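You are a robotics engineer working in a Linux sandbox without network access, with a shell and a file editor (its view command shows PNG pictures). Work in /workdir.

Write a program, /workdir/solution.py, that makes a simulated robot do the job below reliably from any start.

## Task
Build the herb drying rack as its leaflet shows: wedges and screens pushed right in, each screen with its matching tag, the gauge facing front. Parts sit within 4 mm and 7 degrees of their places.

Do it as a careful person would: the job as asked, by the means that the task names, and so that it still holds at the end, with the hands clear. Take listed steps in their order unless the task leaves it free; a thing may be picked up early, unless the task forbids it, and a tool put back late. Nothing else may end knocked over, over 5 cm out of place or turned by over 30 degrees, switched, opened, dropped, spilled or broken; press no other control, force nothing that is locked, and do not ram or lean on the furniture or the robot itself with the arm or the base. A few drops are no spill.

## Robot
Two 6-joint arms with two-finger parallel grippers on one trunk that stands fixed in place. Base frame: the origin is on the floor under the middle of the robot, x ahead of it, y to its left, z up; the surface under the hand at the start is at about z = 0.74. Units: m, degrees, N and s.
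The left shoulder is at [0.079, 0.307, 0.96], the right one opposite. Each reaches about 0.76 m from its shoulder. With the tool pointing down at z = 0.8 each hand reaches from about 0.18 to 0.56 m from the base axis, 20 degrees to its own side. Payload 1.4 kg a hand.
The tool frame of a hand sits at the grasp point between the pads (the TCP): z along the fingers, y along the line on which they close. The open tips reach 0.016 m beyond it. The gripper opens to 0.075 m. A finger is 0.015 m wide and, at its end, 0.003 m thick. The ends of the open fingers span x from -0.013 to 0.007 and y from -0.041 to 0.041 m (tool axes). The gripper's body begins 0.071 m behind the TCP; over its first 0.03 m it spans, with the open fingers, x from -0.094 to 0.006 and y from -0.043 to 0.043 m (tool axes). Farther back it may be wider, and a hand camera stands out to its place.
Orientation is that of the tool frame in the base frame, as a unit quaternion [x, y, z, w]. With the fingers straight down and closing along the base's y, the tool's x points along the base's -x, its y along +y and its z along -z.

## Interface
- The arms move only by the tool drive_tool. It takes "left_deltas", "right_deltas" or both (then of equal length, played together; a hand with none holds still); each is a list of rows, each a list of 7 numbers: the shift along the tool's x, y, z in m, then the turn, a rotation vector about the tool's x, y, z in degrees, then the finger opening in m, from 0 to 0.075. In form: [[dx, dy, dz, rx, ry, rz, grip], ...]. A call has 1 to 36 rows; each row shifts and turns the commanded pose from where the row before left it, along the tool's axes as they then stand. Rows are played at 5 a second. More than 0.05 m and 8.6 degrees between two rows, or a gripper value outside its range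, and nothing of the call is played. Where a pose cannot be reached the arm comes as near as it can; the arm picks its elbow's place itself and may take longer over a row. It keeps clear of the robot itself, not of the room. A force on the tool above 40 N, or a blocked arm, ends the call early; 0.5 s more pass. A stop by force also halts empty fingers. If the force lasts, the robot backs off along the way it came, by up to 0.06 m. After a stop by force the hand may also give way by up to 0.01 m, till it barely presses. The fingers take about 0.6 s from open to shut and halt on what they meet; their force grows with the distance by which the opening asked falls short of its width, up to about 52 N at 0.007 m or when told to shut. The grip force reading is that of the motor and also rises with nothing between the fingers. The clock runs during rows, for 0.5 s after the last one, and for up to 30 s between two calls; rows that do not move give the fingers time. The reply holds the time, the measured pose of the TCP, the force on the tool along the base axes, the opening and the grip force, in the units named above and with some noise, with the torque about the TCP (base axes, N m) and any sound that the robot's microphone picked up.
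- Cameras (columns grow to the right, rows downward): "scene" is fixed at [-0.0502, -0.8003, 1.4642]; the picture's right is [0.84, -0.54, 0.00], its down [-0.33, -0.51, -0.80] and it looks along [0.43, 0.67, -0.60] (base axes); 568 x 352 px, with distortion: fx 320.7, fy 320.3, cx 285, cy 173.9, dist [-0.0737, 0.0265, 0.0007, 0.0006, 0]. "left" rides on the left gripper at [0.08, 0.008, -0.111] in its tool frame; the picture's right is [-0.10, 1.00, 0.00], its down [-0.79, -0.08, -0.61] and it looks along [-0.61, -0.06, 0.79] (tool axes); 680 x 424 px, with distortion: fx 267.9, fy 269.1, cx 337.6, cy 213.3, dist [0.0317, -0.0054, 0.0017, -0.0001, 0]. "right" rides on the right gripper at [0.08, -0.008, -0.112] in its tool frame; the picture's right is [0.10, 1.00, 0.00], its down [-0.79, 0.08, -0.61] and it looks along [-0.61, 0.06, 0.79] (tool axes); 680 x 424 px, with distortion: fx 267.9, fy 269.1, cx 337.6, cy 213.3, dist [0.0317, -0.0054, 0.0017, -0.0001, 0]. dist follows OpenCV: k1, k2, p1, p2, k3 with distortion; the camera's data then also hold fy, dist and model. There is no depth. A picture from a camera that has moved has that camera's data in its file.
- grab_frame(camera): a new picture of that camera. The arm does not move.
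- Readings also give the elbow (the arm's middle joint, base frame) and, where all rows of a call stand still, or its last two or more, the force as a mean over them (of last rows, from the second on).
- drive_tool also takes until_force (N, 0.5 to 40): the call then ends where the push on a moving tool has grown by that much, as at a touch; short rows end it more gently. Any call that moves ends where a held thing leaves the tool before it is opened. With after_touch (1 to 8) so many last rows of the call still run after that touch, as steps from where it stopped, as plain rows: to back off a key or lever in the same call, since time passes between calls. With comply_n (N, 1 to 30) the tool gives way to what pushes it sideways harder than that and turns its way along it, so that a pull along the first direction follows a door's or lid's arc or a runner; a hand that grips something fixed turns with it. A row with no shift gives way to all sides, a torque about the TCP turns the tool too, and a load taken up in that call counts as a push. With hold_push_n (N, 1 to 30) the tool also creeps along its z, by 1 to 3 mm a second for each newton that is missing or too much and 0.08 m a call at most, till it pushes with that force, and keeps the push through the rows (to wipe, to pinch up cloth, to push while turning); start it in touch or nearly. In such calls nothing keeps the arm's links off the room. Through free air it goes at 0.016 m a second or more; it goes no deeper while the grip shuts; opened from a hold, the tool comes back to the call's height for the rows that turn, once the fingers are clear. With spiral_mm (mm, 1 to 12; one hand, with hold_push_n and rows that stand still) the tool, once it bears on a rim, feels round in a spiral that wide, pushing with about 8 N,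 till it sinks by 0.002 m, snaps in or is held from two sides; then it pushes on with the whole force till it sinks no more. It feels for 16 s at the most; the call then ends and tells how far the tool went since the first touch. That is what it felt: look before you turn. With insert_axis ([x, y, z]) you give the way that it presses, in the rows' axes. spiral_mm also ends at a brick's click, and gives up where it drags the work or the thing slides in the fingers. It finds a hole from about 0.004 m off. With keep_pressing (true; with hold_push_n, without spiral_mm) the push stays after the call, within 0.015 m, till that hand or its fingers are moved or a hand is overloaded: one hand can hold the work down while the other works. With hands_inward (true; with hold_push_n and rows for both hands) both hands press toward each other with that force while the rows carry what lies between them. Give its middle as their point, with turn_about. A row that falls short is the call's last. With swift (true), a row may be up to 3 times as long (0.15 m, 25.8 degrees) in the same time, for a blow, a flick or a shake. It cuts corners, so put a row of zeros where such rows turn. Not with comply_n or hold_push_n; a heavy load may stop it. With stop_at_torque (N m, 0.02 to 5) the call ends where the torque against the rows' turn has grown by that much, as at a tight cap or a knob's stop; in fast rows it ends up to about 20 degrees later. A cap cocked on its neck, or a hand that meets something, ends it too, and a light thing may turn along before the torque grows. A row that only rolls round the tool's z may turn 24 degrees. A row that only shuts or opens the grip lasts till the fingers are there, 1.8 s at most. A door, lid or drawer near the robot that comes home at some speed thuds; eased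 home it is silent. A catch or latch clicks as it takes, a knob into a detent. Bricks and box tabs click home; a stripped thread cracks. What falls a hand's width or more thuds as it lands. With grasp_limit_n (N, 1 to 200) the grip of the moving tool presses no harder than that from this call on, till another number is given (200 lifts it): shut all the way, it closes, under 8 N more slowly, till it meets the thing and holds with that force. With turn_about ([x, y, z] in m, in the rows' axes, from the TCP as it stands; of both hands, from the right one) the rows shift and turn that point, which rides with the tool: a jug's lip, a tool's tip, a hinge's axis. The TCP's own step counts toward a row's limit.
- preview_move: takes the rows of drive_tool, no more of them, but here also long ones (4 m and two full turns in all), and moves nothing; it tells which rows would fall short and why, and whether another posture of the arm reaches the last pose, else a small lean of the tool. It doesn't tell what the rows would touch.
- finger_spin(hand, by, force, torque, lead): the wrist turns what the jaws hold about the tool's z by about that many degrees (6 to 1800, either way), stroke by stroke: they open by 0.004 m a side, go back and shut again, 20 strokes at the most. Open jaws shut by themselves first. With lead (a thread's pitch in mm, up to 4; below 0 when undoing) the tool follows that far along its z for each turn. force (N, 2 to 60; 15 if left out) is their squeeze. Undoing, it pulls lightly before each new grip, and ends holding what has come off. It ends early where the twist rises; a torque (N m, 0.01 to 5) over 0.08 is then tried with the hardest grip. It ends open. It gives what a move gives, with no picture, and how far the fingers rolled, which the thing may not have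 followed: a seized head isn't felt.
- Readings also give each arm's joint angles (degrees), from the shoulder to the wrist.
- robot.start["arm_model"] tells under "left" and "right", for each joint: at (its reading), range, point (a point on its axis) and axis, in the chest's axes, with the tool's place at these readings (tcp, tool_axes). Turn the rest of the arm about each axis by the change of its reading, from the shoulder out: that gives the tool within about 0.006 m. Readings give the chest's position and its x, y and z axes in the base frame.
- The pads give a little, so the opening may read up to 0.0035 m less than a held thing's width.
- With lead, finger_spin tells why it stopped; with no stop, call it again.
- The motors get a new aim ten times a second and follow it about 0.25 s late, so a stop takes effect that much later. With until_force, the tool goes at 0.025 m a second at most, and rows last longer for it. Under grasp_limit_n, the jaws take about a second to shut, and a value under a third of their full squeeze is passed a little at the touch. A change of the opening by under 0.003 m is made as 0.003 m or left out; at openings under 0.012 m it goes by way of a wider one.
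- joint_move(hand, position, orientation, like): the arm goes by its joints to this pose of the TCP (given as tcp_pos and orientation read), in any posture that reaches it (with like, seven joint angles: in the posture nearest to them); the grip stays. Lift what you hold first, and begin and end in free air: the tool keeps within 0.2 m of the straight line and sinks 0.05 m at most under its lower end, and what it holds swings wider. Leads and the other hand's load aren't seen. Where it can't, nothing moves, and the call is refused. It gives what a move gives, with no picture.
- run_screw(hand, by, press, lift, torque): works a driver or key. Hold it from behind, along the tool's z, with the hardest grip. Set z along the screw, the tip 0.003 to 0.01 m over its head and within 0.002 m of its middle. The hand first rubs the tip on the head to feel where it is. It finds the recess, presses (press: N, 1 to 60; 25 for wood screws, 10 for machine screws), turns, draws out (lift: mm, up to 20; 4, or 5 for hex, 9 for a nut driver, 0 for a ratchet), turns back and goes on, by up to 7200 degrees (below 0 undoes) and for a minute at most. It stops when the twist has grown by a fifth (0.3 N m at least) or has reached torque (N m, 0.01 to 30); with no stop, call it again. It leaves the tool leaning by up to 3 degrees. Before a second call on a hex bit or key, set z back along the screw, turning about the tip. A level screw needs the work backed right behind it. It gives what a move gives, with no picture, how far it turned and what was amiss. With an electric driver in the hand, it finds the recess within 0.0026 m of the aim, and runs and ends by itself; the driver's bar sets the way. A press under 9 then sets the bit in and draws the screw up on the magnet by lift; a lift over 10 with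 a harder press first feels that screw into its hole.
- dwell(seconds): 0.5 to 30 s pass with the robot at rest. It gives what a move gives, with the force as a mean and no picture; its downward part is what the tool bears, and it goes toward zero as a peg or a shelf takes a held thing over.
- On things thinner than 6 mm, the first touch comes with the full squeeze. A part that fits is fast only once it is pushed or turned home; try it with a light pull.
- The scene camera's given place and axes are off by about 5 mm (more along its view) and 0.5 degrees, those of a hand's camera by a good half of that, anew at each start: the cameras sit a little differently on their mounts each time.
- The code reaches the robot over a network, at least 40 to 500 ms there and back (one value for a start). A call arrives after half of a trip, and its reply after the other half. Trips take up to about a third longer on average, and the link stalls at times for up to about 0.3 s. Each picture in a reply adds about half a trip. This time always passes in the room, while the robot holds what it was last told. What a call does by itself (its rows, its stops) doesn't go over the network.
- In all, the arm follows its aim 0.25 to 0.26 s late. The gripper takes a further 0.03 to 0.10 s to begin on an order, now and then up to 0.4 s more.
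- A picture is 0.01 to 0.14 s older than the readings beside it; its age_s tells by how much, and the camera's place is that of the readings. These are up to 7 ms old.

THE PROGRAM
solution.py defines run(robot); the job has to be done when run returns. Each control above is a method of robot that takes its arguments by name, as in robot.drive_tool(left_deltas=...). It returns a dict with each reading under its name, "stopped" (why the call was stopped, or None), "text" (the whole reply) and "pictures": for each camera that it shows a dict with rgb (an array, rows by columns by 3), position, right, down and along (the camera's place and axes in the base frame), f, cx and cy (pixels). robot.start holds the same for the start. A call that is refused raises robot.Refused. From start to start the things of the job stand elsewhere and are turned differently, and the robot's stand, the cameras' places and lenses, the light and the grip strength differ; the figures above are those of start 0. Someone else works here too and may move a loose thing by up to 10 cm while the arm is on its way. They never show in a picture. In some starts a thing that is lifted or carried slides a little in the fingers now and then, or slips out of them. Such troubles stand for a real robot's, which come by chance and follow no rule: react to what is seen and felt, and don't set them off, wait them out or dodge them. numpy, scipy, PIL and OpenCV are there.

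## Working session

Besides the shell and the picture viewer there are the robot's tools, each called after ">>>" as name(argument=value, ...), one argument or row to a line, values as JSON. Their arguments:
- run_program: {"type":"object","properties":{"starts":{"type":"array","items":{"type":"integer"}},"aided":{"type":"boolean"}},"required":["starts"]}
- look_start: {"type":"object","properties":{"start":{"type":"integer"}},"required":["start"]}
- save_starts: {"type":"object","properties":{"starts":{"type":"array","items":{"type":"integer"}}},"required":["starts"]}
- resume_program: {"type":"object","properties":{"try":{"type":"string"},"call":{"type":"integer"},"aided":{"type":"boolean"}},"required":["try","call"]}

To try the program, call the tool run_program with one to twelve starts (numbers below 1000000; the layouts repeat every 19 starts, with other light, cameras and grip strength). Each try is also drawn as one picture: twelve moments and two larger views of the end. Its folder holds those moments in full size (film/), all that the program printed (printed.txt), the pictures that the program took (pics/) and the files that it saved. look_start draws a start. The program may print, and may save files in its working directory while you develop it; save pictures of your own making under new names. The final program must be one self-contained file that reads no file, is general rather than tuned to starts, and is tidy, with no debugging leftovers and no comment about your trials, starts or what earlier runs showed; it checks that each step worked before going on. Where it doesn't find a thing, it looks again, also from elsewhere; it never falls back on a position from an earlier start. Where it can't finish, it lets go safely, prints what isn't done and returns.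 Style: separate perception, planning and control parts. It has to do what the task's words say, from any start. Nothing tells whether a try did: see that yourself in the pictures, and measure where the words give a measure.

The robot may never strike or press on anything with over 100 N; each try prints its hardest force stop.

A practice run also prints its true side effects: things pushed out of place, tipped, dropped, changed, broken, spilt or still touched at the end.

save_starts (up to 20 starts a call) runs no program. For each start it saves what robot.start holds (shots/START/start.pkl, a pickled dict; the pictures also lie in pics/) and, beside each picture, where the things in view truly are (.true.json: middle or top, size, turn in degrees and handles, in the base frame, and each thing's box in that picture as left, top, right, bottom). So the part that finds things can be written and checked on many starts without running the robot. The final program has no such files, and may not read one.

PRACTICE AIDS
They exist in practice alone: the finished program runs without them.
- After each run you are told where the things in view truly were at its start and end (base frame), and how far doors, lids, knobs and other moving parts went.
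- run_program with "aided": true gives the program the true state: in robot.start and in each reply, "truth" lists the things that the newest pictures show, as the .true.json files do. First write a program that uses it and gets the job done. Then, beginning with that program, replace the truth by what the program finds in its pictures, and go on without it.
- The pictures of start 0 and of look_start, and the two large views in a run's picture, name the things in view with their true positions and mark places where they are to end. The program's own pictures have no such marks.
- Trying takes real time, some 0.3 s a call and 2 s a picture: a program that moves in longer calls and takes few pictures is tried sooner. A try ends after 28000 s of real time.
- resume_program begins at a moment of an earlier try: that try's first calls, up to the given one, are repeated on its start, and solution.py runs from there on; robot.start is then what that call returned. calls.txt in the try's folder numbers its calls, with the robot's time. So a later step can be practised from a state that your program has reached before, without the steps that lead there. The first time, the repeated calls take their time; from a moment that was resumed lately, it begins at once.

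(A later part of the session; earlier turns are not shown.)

```bash
cd /workdir && wc -l src/*.py && ls dev runs | head -120
```

```text
    27 src/00_head.py
   142 src/10_geometry.py
   264 src/20_shapes.py
   105 src/25_parts.py
   155 src/30_arm.py
   170 src/40_estimate.py
   253 src/42_picture.py
   332 src/44_world.py
   139 src/46_find.py
   221 src/50_space.py
   404 src/52_grips.py
    77 src/54_views.py
   191 src/60_control.py
   144 src/70_scout.py
   200 src/74_handle.py
   114 src/78_build.py
  2938 total
dev:
data.py
ed.py
explib.py
g1.py
g2.py
g3.py
h1.py
hooks.py
k1.py
k2.py
k3.py
k4.py
k5.py
k6.py
k7.py
kin.py
kin2.py
lay.py
lib0.py
m1.py
m2.py
m3.py
m4.py
m5.py
meas.py
mmodel.py
p1.py
r1.py
rp.py
run_data.py
run_exp1.py
run_exp2.py
run_exp3.py
run_exp4.py
run_exp5.py
run_exp6.py
run_steps.py
run_survey.py
s1.py
sh.py
show.py
sol.py
survey1.py
survey2.py
t1.py
t10.py
t11.py
t12.py
t2.py
t3.py
t4.py
t5.py
t6.py
t7.py
t8.py
t9.py
traces.py
vis.py

runs:
002_start0
003_start0
004_start0
005_start0
006_start12
006_start2
006_start6
007_start0
008_start1
008_start11
008_start15
008_start16
008_start3
008_start4
008_start5
008_start7
008_start8
008_start9
009_start0
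010_start0
010_start21
011_start0
012_start0
013_start0
013_start19
014_start0
015_start0
016_start0
017_start0
018_start0
019_start0
020_start0
021_start0
022_start0
023_start0
```

```bash
cd /workdir && cat src/74_handle.py
```

```text
# ==================================================================================================
# Task: taking, carrying and fitting parts
# ==================================================================================================

FINGERTIPS = np.array([[0, 0, 10]]) * MM
CREEP = spread((0.7, 0.1, 0.7), (0.2, 1.5, 0.2))
NUDGED = spread((1.2, 1.2, 0.2), (0.2, 0.2, 1.5))
SHAKEN = spread(0.2, 0.15)
LET_GO = spread(1.2, 1.5)
SEEKING_FORCE, SEATING_FORCE = 0.8, 3.0     # newtons
ENTERED = 3 * MM                            # a part that is this far past the mouth has found its way in
AT_THE_END = 1.5 * MM


class Handler:
    """Moves single parts."""

    def __init__(self, scout):
        self.scout, self.rig, self.world = scout, scout.rig, scout.world

    def reach(self, part, transfer):
        """Brings the open fingers round a part."""
        arm, rig, opening = transfer.arm, self.rig, transfer.grip.width + SPARE_OPENING
        postures, in_part = arm.joints_for(transfer.source.tool_poses(transfer.grip)), invert(part.pose) @ transfer.source.pose
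        rig.set_fingers(arm, min(rig.orders[arm].opening, opening))
        rig.travel(arm, postures[0], postures)
        rig.set_fingers(arm, opening)
        self.world.estimate.loosen(part, SHAKEN if part.parent else NUDGED, make_pose(part.centre))
        if not self.scout.sees(arm, part) and part.parent is None:
            self.world.lose(part)
            raise Setback(f"the {part.name} isn't where it was")
        rig.settle(arm, part.pose @ in_part @ transfer.grip.tool, FINGERTIPS, 1 * MM)

    def grasp(self, part, transfer):
        arm, grip = transfer.arm, transfer.grip
        self.reach(part, transfer)
        self.rig.set_fingers(arm, 0.0)
        if not -4 * MM < arm.opening - grip.width < 2 * MM or arm.opening < grip.width / 3:
            raise Setback(f"the fingers did not close on the {part.name}")
        error = pose_twist(invert(arm.pose @ PAD) @ part.pose @ grip.tool @ PAD) * (1, 0, 1, 0, 1, 0)
        self.world.estimate.reset(part, arm, PAD @ twist_pose(error) @ invert(grip.tool @ PAD), FRESH_GRIP, arm.pose @ PAD)
        part.grip = grip

    def take(self, part, transfer):
        self.grasp(part, transfer)
        self.rig.settle(transfer.arm, shifted(transfer.arm.pose, transfer.source.out), FINGERTIPS, 4 * MM)
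        self.check_grip(part)

    @staticmethod
    def holds(part):
        width = part.grip.width
        return part.held and part.parent.opening > max(width - 4 * MM, width / 3)

    def check_grip(self, part):
        """Measures how a part sits in the fingers, in which it may have slid."""
        self.world.estimate.loosen(part, CREEP, part.parent.pose @ PAD)
        if not (self.holds(part) and any(self.scout.sees(part.parent, part) for _ in range(2))):
            raise Setback(f"the {part.name} isn't seen in the hand")

    def check_way(self, part, station):
        if not workable(self.world, part, station):
            raise Setback(f"the {part.name} has shifted in the fingers")

    def carry(self, part, station):
        """Brings a held part to the free end of a station; returns the postures to be taken there."""
        self.check_way(part, station)
        postures = part.parent.joints_for(station.tool_poses(present_grip(part)[0]))
        self.rig.travel(part.parent, postures[-1], postures)
        return postures

    def observe(self, course, postures):
        """Has the free hand's camera look at a part's tips and at what they go into."""
        world, part = self.world, course.part
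        other, tips = world.other_arm(part.parent), transform(part.pose, course.tips)
        for holder in course.holders:
            world.estimate.loosen(holder, SHAKEN, holder.pose)
        world.allow_sway(0.2 * DEG)
        question = np.vstack([point_rows(tips) @ world.estimate.relative_jacobian(part, holder) for holder in course.holders])
        worth = measuring_worth(world, {part, *course.holders, world.base}, question)
        self.scout.take_view({other: Space(world, other, other_joints=postures)}, tips.mean(0), (0.13, 0.22), worth)
        self.scout.look(other)

    def remaining(self, course):
        """How far a part still has to go; a sideways push may have moved the seat, so that takes a look."""
        if course.sideways:
            self.scout.look(self.world.other_arm(course.part.parent))
        return course.remaining()

    def seek(self, course, aside):
        """Tries to get a part's tips into the mouth of its seat, aiming a little aside."""
        arm, rig, push = course.part.parent, self.rig, course.push(SEEKING_FORCE)
        aside = aside - (aside @ course.way) * course.way
        rig.settle(arm, shifted(course.tool(course.mouth + 2 * MM), aside), course.held_tips(), 0.8 * MM, course.way)
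        for radius in (0, 2.5 * MM, 5 * MM):
            inside = shifted(course.tool(course.mouth - ENTERED), aside + course.give() * course.way)
            if radius:
                rig.stir(arm, inside, push, radius)
            else:
                rig.glide(arm, inside, push, step=1.5 * MM, rows=6)
            if self.remaining(course) < course.mouth - ENTERED:
                return True
        return False

    def back_out(self, course):
        self.rig.settle(course.part.parent, course.tool(course.mouth + HOVER), course.held_tips(), 3 * MM)

    def enter(self, course, postures):
        part = course.part
        for doubt in np.array([0, 0.5, 1]) * MM:
            self.check_grip(part)
            self.check_way(part, course.station)
            self.observe(course, postures)
            if self.seek(course, self.world.rng.normal(0, doubt, 3)):
                return
            self.back_out(course)
        raise Setback(f"the {part.name} does not go in")

    def advance(self, course):
        """Takes a part that has entered as near to the end of its course as it will go."""
        arm, rig, force = course.part.parent, self.rig, SEEKING_FORCE
        while force < SEATING_FORCE + 3 and course.remaining() > AT_THE_END:
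            before, push = course.remaining(), course.push(min(force, SEATING_FORCE))
            distance = max(before - 25 * MM, 0.0)
            rig.glide(arm, course.tool(distance), push, step=3 * MM, rows=3)
            if self.remaining(course) > distance + max(AT_THE_END, (before - distance) / 2):
                force += 1
                rig.stir(arm, course.tool(max(course.remaining() - 5 * MM, 0.0)), push, 3 * MM)
        if not course.short:
            rig.glide(arm, course.tool(0.0), course.push(SEATING_FORCE), rows=4)

    def withdraw(self, arm, opening, distance):
        self.rig.set_fingers(arm, opening)
        self.rig.glide(arm, arm.pose @ make_pose(-distance * Z))

    def leave_in_seat(self, course):
        part, arm, short = course.part, course.part.parent, course.short + course.remaining()
        self.rig.relax(arm)
        assume_seated(self.world, part, course.seat, max(short, 0.0), 1 * MM)
        self.withdraw(arm, arm.opening + SPARE_OPENING, part.grip.approach)
        self.scout.look(arm)

    def insert(self, part, station):
        postures = self.carry(part, station)
        course = Course(self.world, part, station)
        self.enter(course, postures)
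        self.advance(course)
        if course.remaining() > course.mouth / 3:
            self.back_out(course)
            raise Setback(f"the {part.name} is stuck on its way in")
        self.leave_in_seat(course)

    def set_down(self, part, station):
        arm, rig = part.parent, self.rig
        self.carry(part, station)
        self.check_grip(part)
        corners = transform(part.value, part.shape.corners)
        rig.settle(arm, shifted(station.pose, 3 * MM * Z) @ invert(part.value), corners, 1 * MM)
        rig.glide(arm, station.pose @ invert(part.value), (corners.mean(0), -SEEKING_FORCE * Z), rows=4)
        rig.relax(arm)
        self.world.estimate.reset(part, None, shifted(station.pose, (part.pose - station.pose)[:3, 3] * (1, 1, 0)), LET_GO)
        self.withdraw(arm, arm.opening + SPARE_OPENING, part.grip.approach)
        if not self.scout.sees(arm, part):
            self.world.lose(part)

    def hand_over(self, part, onward):
        giver, approach = part.parent, part.grip.approach
        self.carry(part, onward.source)
        self.check_grip(part)
        self.grasp(part, replace(onward, source=replace(onward.source, pose=part.pose)))
        self.rig.relax(giver)
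        self.withdraw(giver, giver.opening + SPARE_OPENING, approach)
        self.check_grip(part)

    def move(self, part, transfer):
        """Makes a transfer, and those after it, till the part is let go."""
        if not part.held:
            self.take(part, transfer)
        while transfer.target.in_air:
            transfer = transfer.onward
            self.hand_over(part, transfer)
        (self.insert if transfer.target.seat else self.set_down)(part, transfer.target)

    def push_home(self, part, transfer):
        self.grasp(part, transfer)
        self.check_grip(part)
        course = Course(self.world, part, transfer.target)
        self.advance(course)
        self.leave_in_seat(course)

    def squeeze_home(self, part, transfer):
        """Closes the fingers on a wedge's head and the tenon that it goes through, and sets the rack upright by them."""
        arm, rig = transfer.arm, self.rig
        self.reach(part, transfer)
        rig.set_fingers(arm, 0.0)
        rig.settle(arm, transfer.target.pose @ transfer.grip.tool, FINGERTIPS, 1 * MM)
        rig.relax(arm)
        assume_seated(self.world, part, part.seat, max(arm.opening - WEDGED_WIDTH, 0.0), 1 * MM)
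        self.withdraw(arm, transfer.grip.width, transfer.grip.approach)
```

```bash
cd /workdir && cat src/00_head.py src/10_geometry.py src/20_shapes.py
```

```text
"""Builds the herb drying rack with a two-armed robot.

The file has these parts, each using only those before it:

  Geometry     poses, boxes and lines of sight
  Parts        the shapes of the kit, how each part can be held, and where it belongs
  Arms         kinematics, bulk and the ways in which a light arm differs from its readings
  Perception   one estimate of the arms' errors and all poses, fitted to edges in the pictures
  Planning     clearances, paths, camera views, grips and regrips
  Control      moving the arms and fingers, and pushing
  Task         the steps of the leaflet, each checked before the next

All poses are kept in the frame of the work board: its origin is the middle of the board's top,
x points away from the robot, y to the robot's left and z up.
"""

import itertools
from contextlib import suppress
from dataclasses import dataclass, replace
from functools import cache, cached_property

import cv2
import numpy as np
from scipy.spatial import ConvexHull
from scipy.spatial.transform import Rotation


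# ==================================================================================================
# Geometry.  Poses are 4 x 4 matrices, lengths are in metres, angles in radians.  A twist is a small
# shift followed by a rotation vector.  Most functions also take stacks of their arguments.
# ==================================================================================================

MM = 1e-3
DEG = np.pi / 180
X, Y, Z = np.eye(3)


def unit(v):
    return v / np.maximum(np.linalg.norm(v, axis=-1, keepdims=True), 1e-12)


def length(v):
    return np.linalg.norm(v, axis=-1)


def make_pose(position=(0.0, 0.0, 0.0), rotation=np.eye(3)):
    position, rotation = np.asarray(position, float), np.asarray(rotation, float)
    pose = np.zeros(np.broadcast_shapes(position.shape[:-1], rotation.shape[:-2]) + (4, 4))
    pose[..., :3, :3], pose[..., :3, 3], pose[..., 3, 3] = rotation, position, 1.0
    return pose


def shift_mm(x=0.0, y=0.0, z=0.0):
    return make_pose(np.array([x, y, z], float) * MM)


def rotation_of(vector):
    vector = np.array(vector, float)
    return Rotation.from_rotvec(vector.reshape(-1, 3)).as_matrix().reshape(vector.shape[:-1] + (3, 3))


def turn(axis, angle):
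    """The pose that turns by an angle about X, Y or Z."""
    i = int(np.argmax(axis))
    j, k = (i + 1) % 3, (i + 2) % 3
    pose = np.zeros(np.shape(angle) + (4, 4))
    pose[..., i, i] = pose[..., 3, 3] = 1.0
    pose[..., j, j] = pose[..., k, k] = np.cos(angle)
    pose[..., k, j] = np.sin(angle)
    pose[..., j, k] = -pose[..., k, j]
    return pose


def invert(pose):
    back = np.swapaxes(pose[..., :3, :3], -1, -2)
    return make_pose(-(back @ pose[..., :3, 3:])[..., 0], back)


def transform(pose, points):
    """Carries points (n x 3) by a pose, or by each pose of a stack."""
    return points @ np.swapaxes(pose[..., :3, :3], -1, -2) + pose[..., None, :3, 3]


def place_of(pose, point):
    return pose[..., :3, :3] @ point + pose[..., :3, 3]


def shifted(pose, offset):
    return make_pose(offset) @ pose


def twist_pose(twist):
    twist = np.asarray(twist, float)
    return make_pose(twist[..., :3], rotation_of(twist[..., 3:]))


def pose_twist(pose):
    vector = Rotation.from_matrix(pose[..., :3, :3].reshape(-1, 3, 3)).as_rotvec()
    return np.concatenate([pose[..., :3, 3], vector.reshape(pose.shape[:-2] + (3,))], -1)


def adjoint(pose):
    """Turns a twist in a pose's own axes into one in the axes that the pose is given in."""
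    matrix = np.zeros((6, 6))
    matrix[:3, :3] = matrix[3:, 3:] = pose[:3, :3]
    matrix[:3, 3:] = np.cross(pose[:3, 3], pose[:3, :3].T).T
    return matrix


def gap_between(first, second):
    """The distance and the angle between two poses."""
    twist = pose_twist(invert(first) @ second)
    return length(twist[..., :3]), length(twist[..., 3:])


def blend(first, second, fractions):
    """Poses on the straight, evenly turning way from one pose to another."""
    return first @ twist_pose(np.asarray(fractions)[:, None] * pose_twist(invert(first) @ second))


def aligning(source, target):
    """The smallest rotation that takes one unit vector to another."""
    axis = np.cross(source, target)
    if length(axis) < 1e-9:
        axis = np.cross(source, X if abs(source[0]) < 0.9 else Y) * 1e-9
    return rotation_of(unit(axis) * np.arctan2(length(axis), source @ target))


def box_corners(boxes):
    return boxes[..., np.array(list(itertools.product((0, 3), repeat=3))) + np.arange(3)].reshape(-1, 3)


def box_distance(points, boxes):
    """Signed distance from each point to each box; a box is its lowest and its highest corner."""
    beyond = np.abs(points[..., None, :] - (boxes[:, :3] + boxes[:, 3:]) / 2) - (boxes[:, 3:] - boxes[:, :3]) / 2
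    outside = np.maximum(beyond, 0)
    deepest = np.maximum(np.maximum(beyond[..., 0], beyond[..., 1]), beyond[..., 2])
    return np.sqrt(np.einsum("...i,...i->...", outside, outside)) + np.minimum(deepest, 0)


def boxes_hide(eye, points, boxes):
    """Whether any box lies on the line of sight from the eye to each point."""
    sight = points - eye
    inverse = 1 / np.where(np.abs(sight) < 1e-12, 1e-12, sight)
    enter, leave = np.zeros((len(points), len(boxes))), np.ones((len(points), len(boxes)))
    for axis in range(3):
        low = np.outer(inverse[:, axis], boxes[:, axis] - eye[axis])
        high = np.outer(inverse[:, axis], boxes[:, axis + 3] - eye[axis])
        enter, leave = np.maximum(enter, np.minimum(low, high)), np.minimum(leave, np.maximum(low, high))
    return (enter < leave).any(1)


def hull_hides(eye, points, planes):
    """The same for a convex solid, given by the equations of its faces."""
    rate = (points - eye) @ planes[:, :3].T
    crossing = -(planes[:, :3] @ eye + planes[:, 3]) / np.where(np.abs(rate) < 1e-12, 1e-12, rate)
    enter = np.where(rate < 0, crossing, 0).max(1, initial=0)
    leave = np.where(rate >= 0, crossing, 1).min(1, initial=1)
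    return enter < leave


def spheres_hide(eye, points, centres, radii):
    sight = points - eye
    reach = length(sight)[:, None]
    along = np.clip(sight @ (centres - eye).T / reach, 0, reach)
    return (length(centres - eye) ** 2 - 2 * along * (sight @ (centres - eye).T) / reach + along ** 2
            < radii ** 2).any(1)


# ==================================================================================================
# Parts.  Shapes are unions of boxes, written in millimetres.
# ==================================================================================================

def block(x, y, z, paint=None):
    """A box.  Each of x, y and z is a span, or a width about zero."""
    spans = [sorted(s) if np.ndim(s) else (-s / 2, s / 2) for s in (x, y, z)]
    return np.array(spans, float).T.ravel() * MM, paint


def about(middle, width):
    return middle - width / 2, middle + width / 2


def hollowed(solid, *holes):
    """The boxes that remain of a box when holes are cut from it."""
    pieces = [solid[0]]
    for hole, _ in holes:
        kept = []
        for piece in pieces:
            if (piece[:3] >= hole[3:]).any() or (piece[3:] <= hole[:3]).any():
                kept.append(piece)
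                continue
            piece = piece.copy()
            for axis in (2, 1, 0):
                for near, far, sign in ((axis, axis + 3, 1), (axis + 3, axis, -1)):
                    if sign * piece[near] < sign * hole[near]:
                        kept.append(piece.copy())
                        kept[-1][far] = piece[near] = hole[near]
        pieces = kept
    return [(piece, solid[1]) for piece in pieces]


def sphere_directions(count):
    height = 1 - (2 * np.arange(count) + 1) / count
    angle = np.arange(count) * np.pi * (3 - np.sqrt(5))
    return np.column_stack([np.sqrt(1 - height ** 2) * np.cos(angle), np.sqrt(1 - height ** 2) * np.sin(angle), height])


VIEW_DIRECTIONS = sphere_directions(200).astype(np.float32)


@dataclass
class Samples:
    """Points on a shape: on its edges (way = tangent, label = line) or its faces (label = paint)."""
    points: np.ndarray
    outward: np.ndarray
    ways: np.ndarray
    labels: np.ndarray

    def __len__(self):
        return len(self.points)

    def __getitem__(self, chosen):
        return Samples(self.points[chosen], self.outward[chosen], self.ways[chosen], self.labels[chosen])

    @staticmethod
    def joined(groups):
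        return Samples(*(np.concatenate([getattr(g, name) for g in groups])
                         for name in ("points", "outward", "ways", "labels")))

    def moved(self, pose):
        rotation = pose[:3, :3].T
        return Samples(transform(pose, self.points), self.outward @ rotation, self.ways @ rotation, self.labels)

    def thinned(self, count):
        return self[np.random.default_rng(0).permutation(len(self))[:count]]

    def lifted(self):
        """The points, moved just clear of the surface for tests of visibility."""
        return self.points + 0.4 * MM * self.outward


def line_samples(start, end, outward, label, spacing):
    count = max(1, int(round(length(end - start) / spacing)))
    points = start + np.outer((np.arange(count) + 0.5) / count, end - start)
    return Samples(points, np.tile(outward, (count, 1)), np.tile(unit(end - start), (count, 1)), np.full(count, label))


class Shape:
    """A union of boxes.  Round things have boxes for their bulk, but edges and faces of their own."""

    def __init__(self, blocks, spacing=2.5, bulk=(), round_edges=(), round_faces=()):
        self.drawn = np.array([box for box, _ in blocks])
        self.paints = [paint for _, paint in blocks]
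        self.boxes = np.array([box for box, _ in [*blocks, *bulk]])
        self.bounds = np.concatenate([self.boxes[:, :3].min(0), self.boxes[:, 3:].max(0)])[None]
        self.centre = (self.bounds[0, :3] + self.bounds[0, 3:]) / 2
        self.radius = length(self.bounds[0, 3:] - self.centre)
        self.small = self.radius < 50 * MM
        self.spacing = spacing * MM
        self.round_edges, self.round_faces = round_edges, round_faces

    @cached_property
    def corners(self):
        boxes = self.drawn if self.round_edges else self.boxes
        points = np.vstack([box_corners(boxes), *(edges.points for edges in self.round_edges)])
        return points[ConvexHull(points).vertices]

    @cached_property
    def mass_centre(self):
        volumes = np.prod(self.boxes[:, 3:] - self.boxes[:, :3], axis=1)
        return volumes @ (self.boxes[:, :3] + self.boxes[:, 3:]) / 2 / volumes.sum()

    @cached_property
    def rests(self):
        """The ways in which the shape can lie: its pose on the plane z = 0 with its weight over the
        origin, and the angle by which it can lean before it tips."""
        result = []
        for plane in np.unique(ConvexHull(self.corners).equations.round(4), axis=0):
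            pose = make_pose(rotation=aligning(unit(plane[:3]), -Z)) @ make_pose(-self.mass_centre)
            points = transform(pose, self.corners)
            height = -points[:, 2].min()
            footing = ConvexHull(points[points[:, 2] < 0.1 * MM - height, :2], qhull_options="QJ")
            steadiness = np.arctan2(-footing.equations[:, 2].max(), height)
            if steadiness > 4 * DEG and all(gap_between(pose, other)[1] > 3 * DEG for other, _ in result):
                result.append((shifted(pose, height * Z), steadiness))
        return result

    def _paint_at(self, points):
        """A number for the paint of the box round each point; 0 in free air."""
        inside = box_distance(points, self.drawn) < 0
        numbers = np.array([self.paints.index(paint) + 1 for paint in self.paints])
        return np.where(inside.any(1), numbers[inside.argmax(1)], 0)

    @cached_property
    def edges(self):
        """Samples of the creases, outlines and paint borders."""
        lines, seen = {}, set()
        groups = []
        for box, axis, first, second in itertools.product(self.drawn, range(3), (0, 3), (0, 3)):
            u, v = (axis + 1) % 3, (axis + 2) % 3
            start = box[:3].copy()
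            start[u], start[v] = box[u + first], box[v + second]
            end = start.copy()
            end[axis] = box[axis + 3]
            label = lines.setdefault((axis, round(start[u], 5), round(start[v], 5)), len(lines))
            line = line_samples(start, end, np.zeros(3), label, self.spacing)
            quadrants = np.array([a * np.eye(3)[u] + b * np.eye(3)[v] for a in (1, -1) for b in (1, -1)])
            paints = np.array([self._paint_at(line.points + 0.1 * MM * q) for q in quadrants]).T
            filled = (paints > 0).sum(1)
            border = (filled == 2) & (paints.max(1) != np.where(paints > 0, paints, 99).min(1))
            line.outward = np.sign((paints == 0) @ quadrants)
            keys = [(label, int(place // self.spacing)) for place in line.points[:, axis]]
            keep = ((filled % 2 == 1) | border) & np.array([key not in seen for key in keys])
            seen.update(itertools.compress(keys, keep))
            groups.append(line[keep])
        return Samples.joined([*groups, *self.round_edges])

    @cached_property
    def faces(self):
        """Samples of the free faces."""
        groups = []
        for (box, paint), axis, side in itertools.product(zip(self.drawn, self.paints), range(3), (0, 3)):
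            counts = np.maximum(1, np.round((box[3:] - box[:3]) / (1.5 * self.spacing))).astype(int)
            ticks = [box[a] + (np.arange(n) + 0.5) / n * (box[a + 3] - box[a]) for a, n in enumerate(counts)]
            ticks[axis] = [box[axis + side]]
            points = np.array(list(itertools.product(*ticks)))
            normals = np.tile(np.eye(3)[axis] * (1 if side else -1), (len(points), 1))
            face = Samples(points, normals, normals, np.full(len(points), paint or "", dtype="U16"))
            groups.append(face[box_distance(face.lifted(), self.boxes).min(1) > 0])
        return Samples.joined([*groups, *self.round_faces])

    @cached_property
    def probes(self):
        """Points that stand for the shape when it is carried past others."""
        return np.vstack([self.corners[::1 + len(self.corners) // 50], self.edges.thinned(140).points])

    @cached_property
    def sketch(self):
        """A few edge and face samples, each with a table of the directions that it is seen from."""
        result = []
        for samples in (self.edges.thinned(300), self.faces[self.faces.labels != ""].thinned(160)):
            seen = [~boxes_hide(self.centre + 2 * direction, samples.lifted(), self.boxes)
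                    for direction in VIEW_DIRECTIONS]
            result.append((samples, np.array(seen)))
        return result


BOARD_THICKNESS = 12
BASE_TOP = 26                   # heights over the board
BAR_UNDERSIDE = BASE_TOP + 178
BAR_TOP = BAR_UNDERSIDE + 16
FIRST_RUNNER = BASE_TOP + 22
RUNNER_PITCH = 38
FRAME_OFFSET = 72
SWAY_PIVOT = 16 * MM            # the frames are loose in the base, and can lean sideways about this height
LARGEST_SWAY = 9 * MM           # at the top
WEDGED_WIDTH = 21 * MM          # over a tenon and the head of a wedge that is right in
BASE_PLACE = shift_mm(75, 0, 0)
HERBS = ("nettle", "calendula", "lavender", "chamomile")       # from the bottom up


def board_shape():
    return Shape([block(330, 860, (-BOARD_THICKNESS, 0), "teal"),
                  block(about(90, 90), about(365, 90), (0, 22), "pine"),
                  block(about(-115, 20), about(365, 104), (0, 16), "pine"),
                  block(about(-45, 20), about(365, 104), (0, 16), "pine"),
                  block(about(80, 28), about(-395, 28), (0, 18), "pine")], spacing=5)


def base_shape():
    slots = [block(74, about(side * FRAME_OFFSET, 10.8), (6, 30)) for side in (1, -1)]
    return Shape(hollowed(block(120, 190, (0, BASE_TOP), "walnut"), *slots), spacing=3)


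def frame_shape():
    """A side frame: the origin is under its foot, the runners point along y."""
    blocks = [block(100, 17.4, (0, 12), "pine"), block(100, 7.6, (164, 178), "pine"),
              block(70, 8, (-18, 0), "pine")]
    blocks += hollowed(block(30, 8, (178, 213), "pine"), block(7.6, 20, (193.5, 204.2)))
    blocks += [block((side * 34, side * 50), 7.6, (12, 164), "pine") for side in (1, -1)]
    for level in 16 + RUNNER_PITCH * np.arange(4):
        blocks += [block(92, (3.8, 13), (level, level + 6), "pine"), block(68, 7.6, (level, level + 15), "pine")]
    return Shape(blocks, spacing=3)


def bar_shape():
    slots = [block(32, about(side * FRAME_OFFSET, 10), 40) for side in (1, -1)]
    return Shape(hollowed(block(48, 196, (0, 16), "cherry"), *slots, block(11.8, 11.8, 40)))


def wedge_shape():
    """A wedge: the pin points along x."""
    return Shape([block((-18.5, -5.5), 14, (0, 24), "red"), block((-5.5, 16), 6, (0.3, 7.8), "red")],
                 spacing=1.5, bulk=[block((16, 18.5), 4, (1, 5))])


def screen_shape(herb):
    """A screen: the handle points along -x."""
    tray = hollowed(block((-34, 67.2), 132, (0, 12), "pine"), block((-35, 61.2), 120, 40))
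    socket = hollowed(block((-57, -40), about(44, 26), (0, 16), "brass"), block(about(-48.8, 7), about(44, 15), (3, 20)))
    front = [block((-40, -34), 151.6, (0, 16), herb), block((-68, -40), 14.6, (0.5, 15.5), herb)]
    bed = Shape([block((-34, 61.2), 120, (0, 9), herb + " bed")]).faces
    return Shape(front + tray + socket, bulk=[block((-34, 61.2), 120, (0, 9))], round_faces=[bed[bed.outward[:, 2] > 0]])


def tag_shape(herb):
    """A tag: its face looks along -x."""
    return Shape([block(4, 36, (12, 28), herb), block(3.9, 12, (0, 12), herb)], spacing=1.5)


def gauge_shape():
    """The gauge: its dial looks along -x."""
    middle, radius, depth = 40, 22, 14
    angles = np.arange(0, 360, 5) * DEG
    spokes = np.column_stack([0 * angles, np.cos(angles), np.sin(angles)])
    tangents = np.cross(X, spokes)
    arcs = np.arange(len(angles)) // 9
    edges = [Samples((middle * Z + x * X + r * spokes) * MM, out * spokes + np.sign(x) * X, tangents, 1000 * number + arcs)
             for number, (x, r, out) in enumerate(((-6.8, 21.8, 1), (6.8, 21.8, 1), (-7.1, 19.4, 0)), 1)]
    faces = []
    for side in (-1, 1):
        hub = np.array([side * depth / 2, 0, middle]) * MM
        discs = np.vstack([hub + r * MM * spokes[::step] for r, step in ((5, 9), (10, 4), (15, 3))])
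        normals = np.tile(side * X, (len(discs), 1))
        faces.append(Samples(discs, normals, normals, np.full(len(discs), "dial" if side < 0 else "brass")))
    faces.append(Samples((middle * Z + radius * spokes) * MM, spokes, spokes, np.full(len(spokes), "brass")))
    bulk = [block(depth, 2 * radius * np.cos(a), about(middle, 2 * radius * np.sin(a)))
            for a in np.array([15, 30, 45, 60, 75]) * DEG]
    return Shape([block(10, 10, (0, 13), "brass"), block(12, 20, (13, 20.5), "brass")],
                 spacing=1.5, bulk=bulk, round_edges=edges, round_faces=faces)
```

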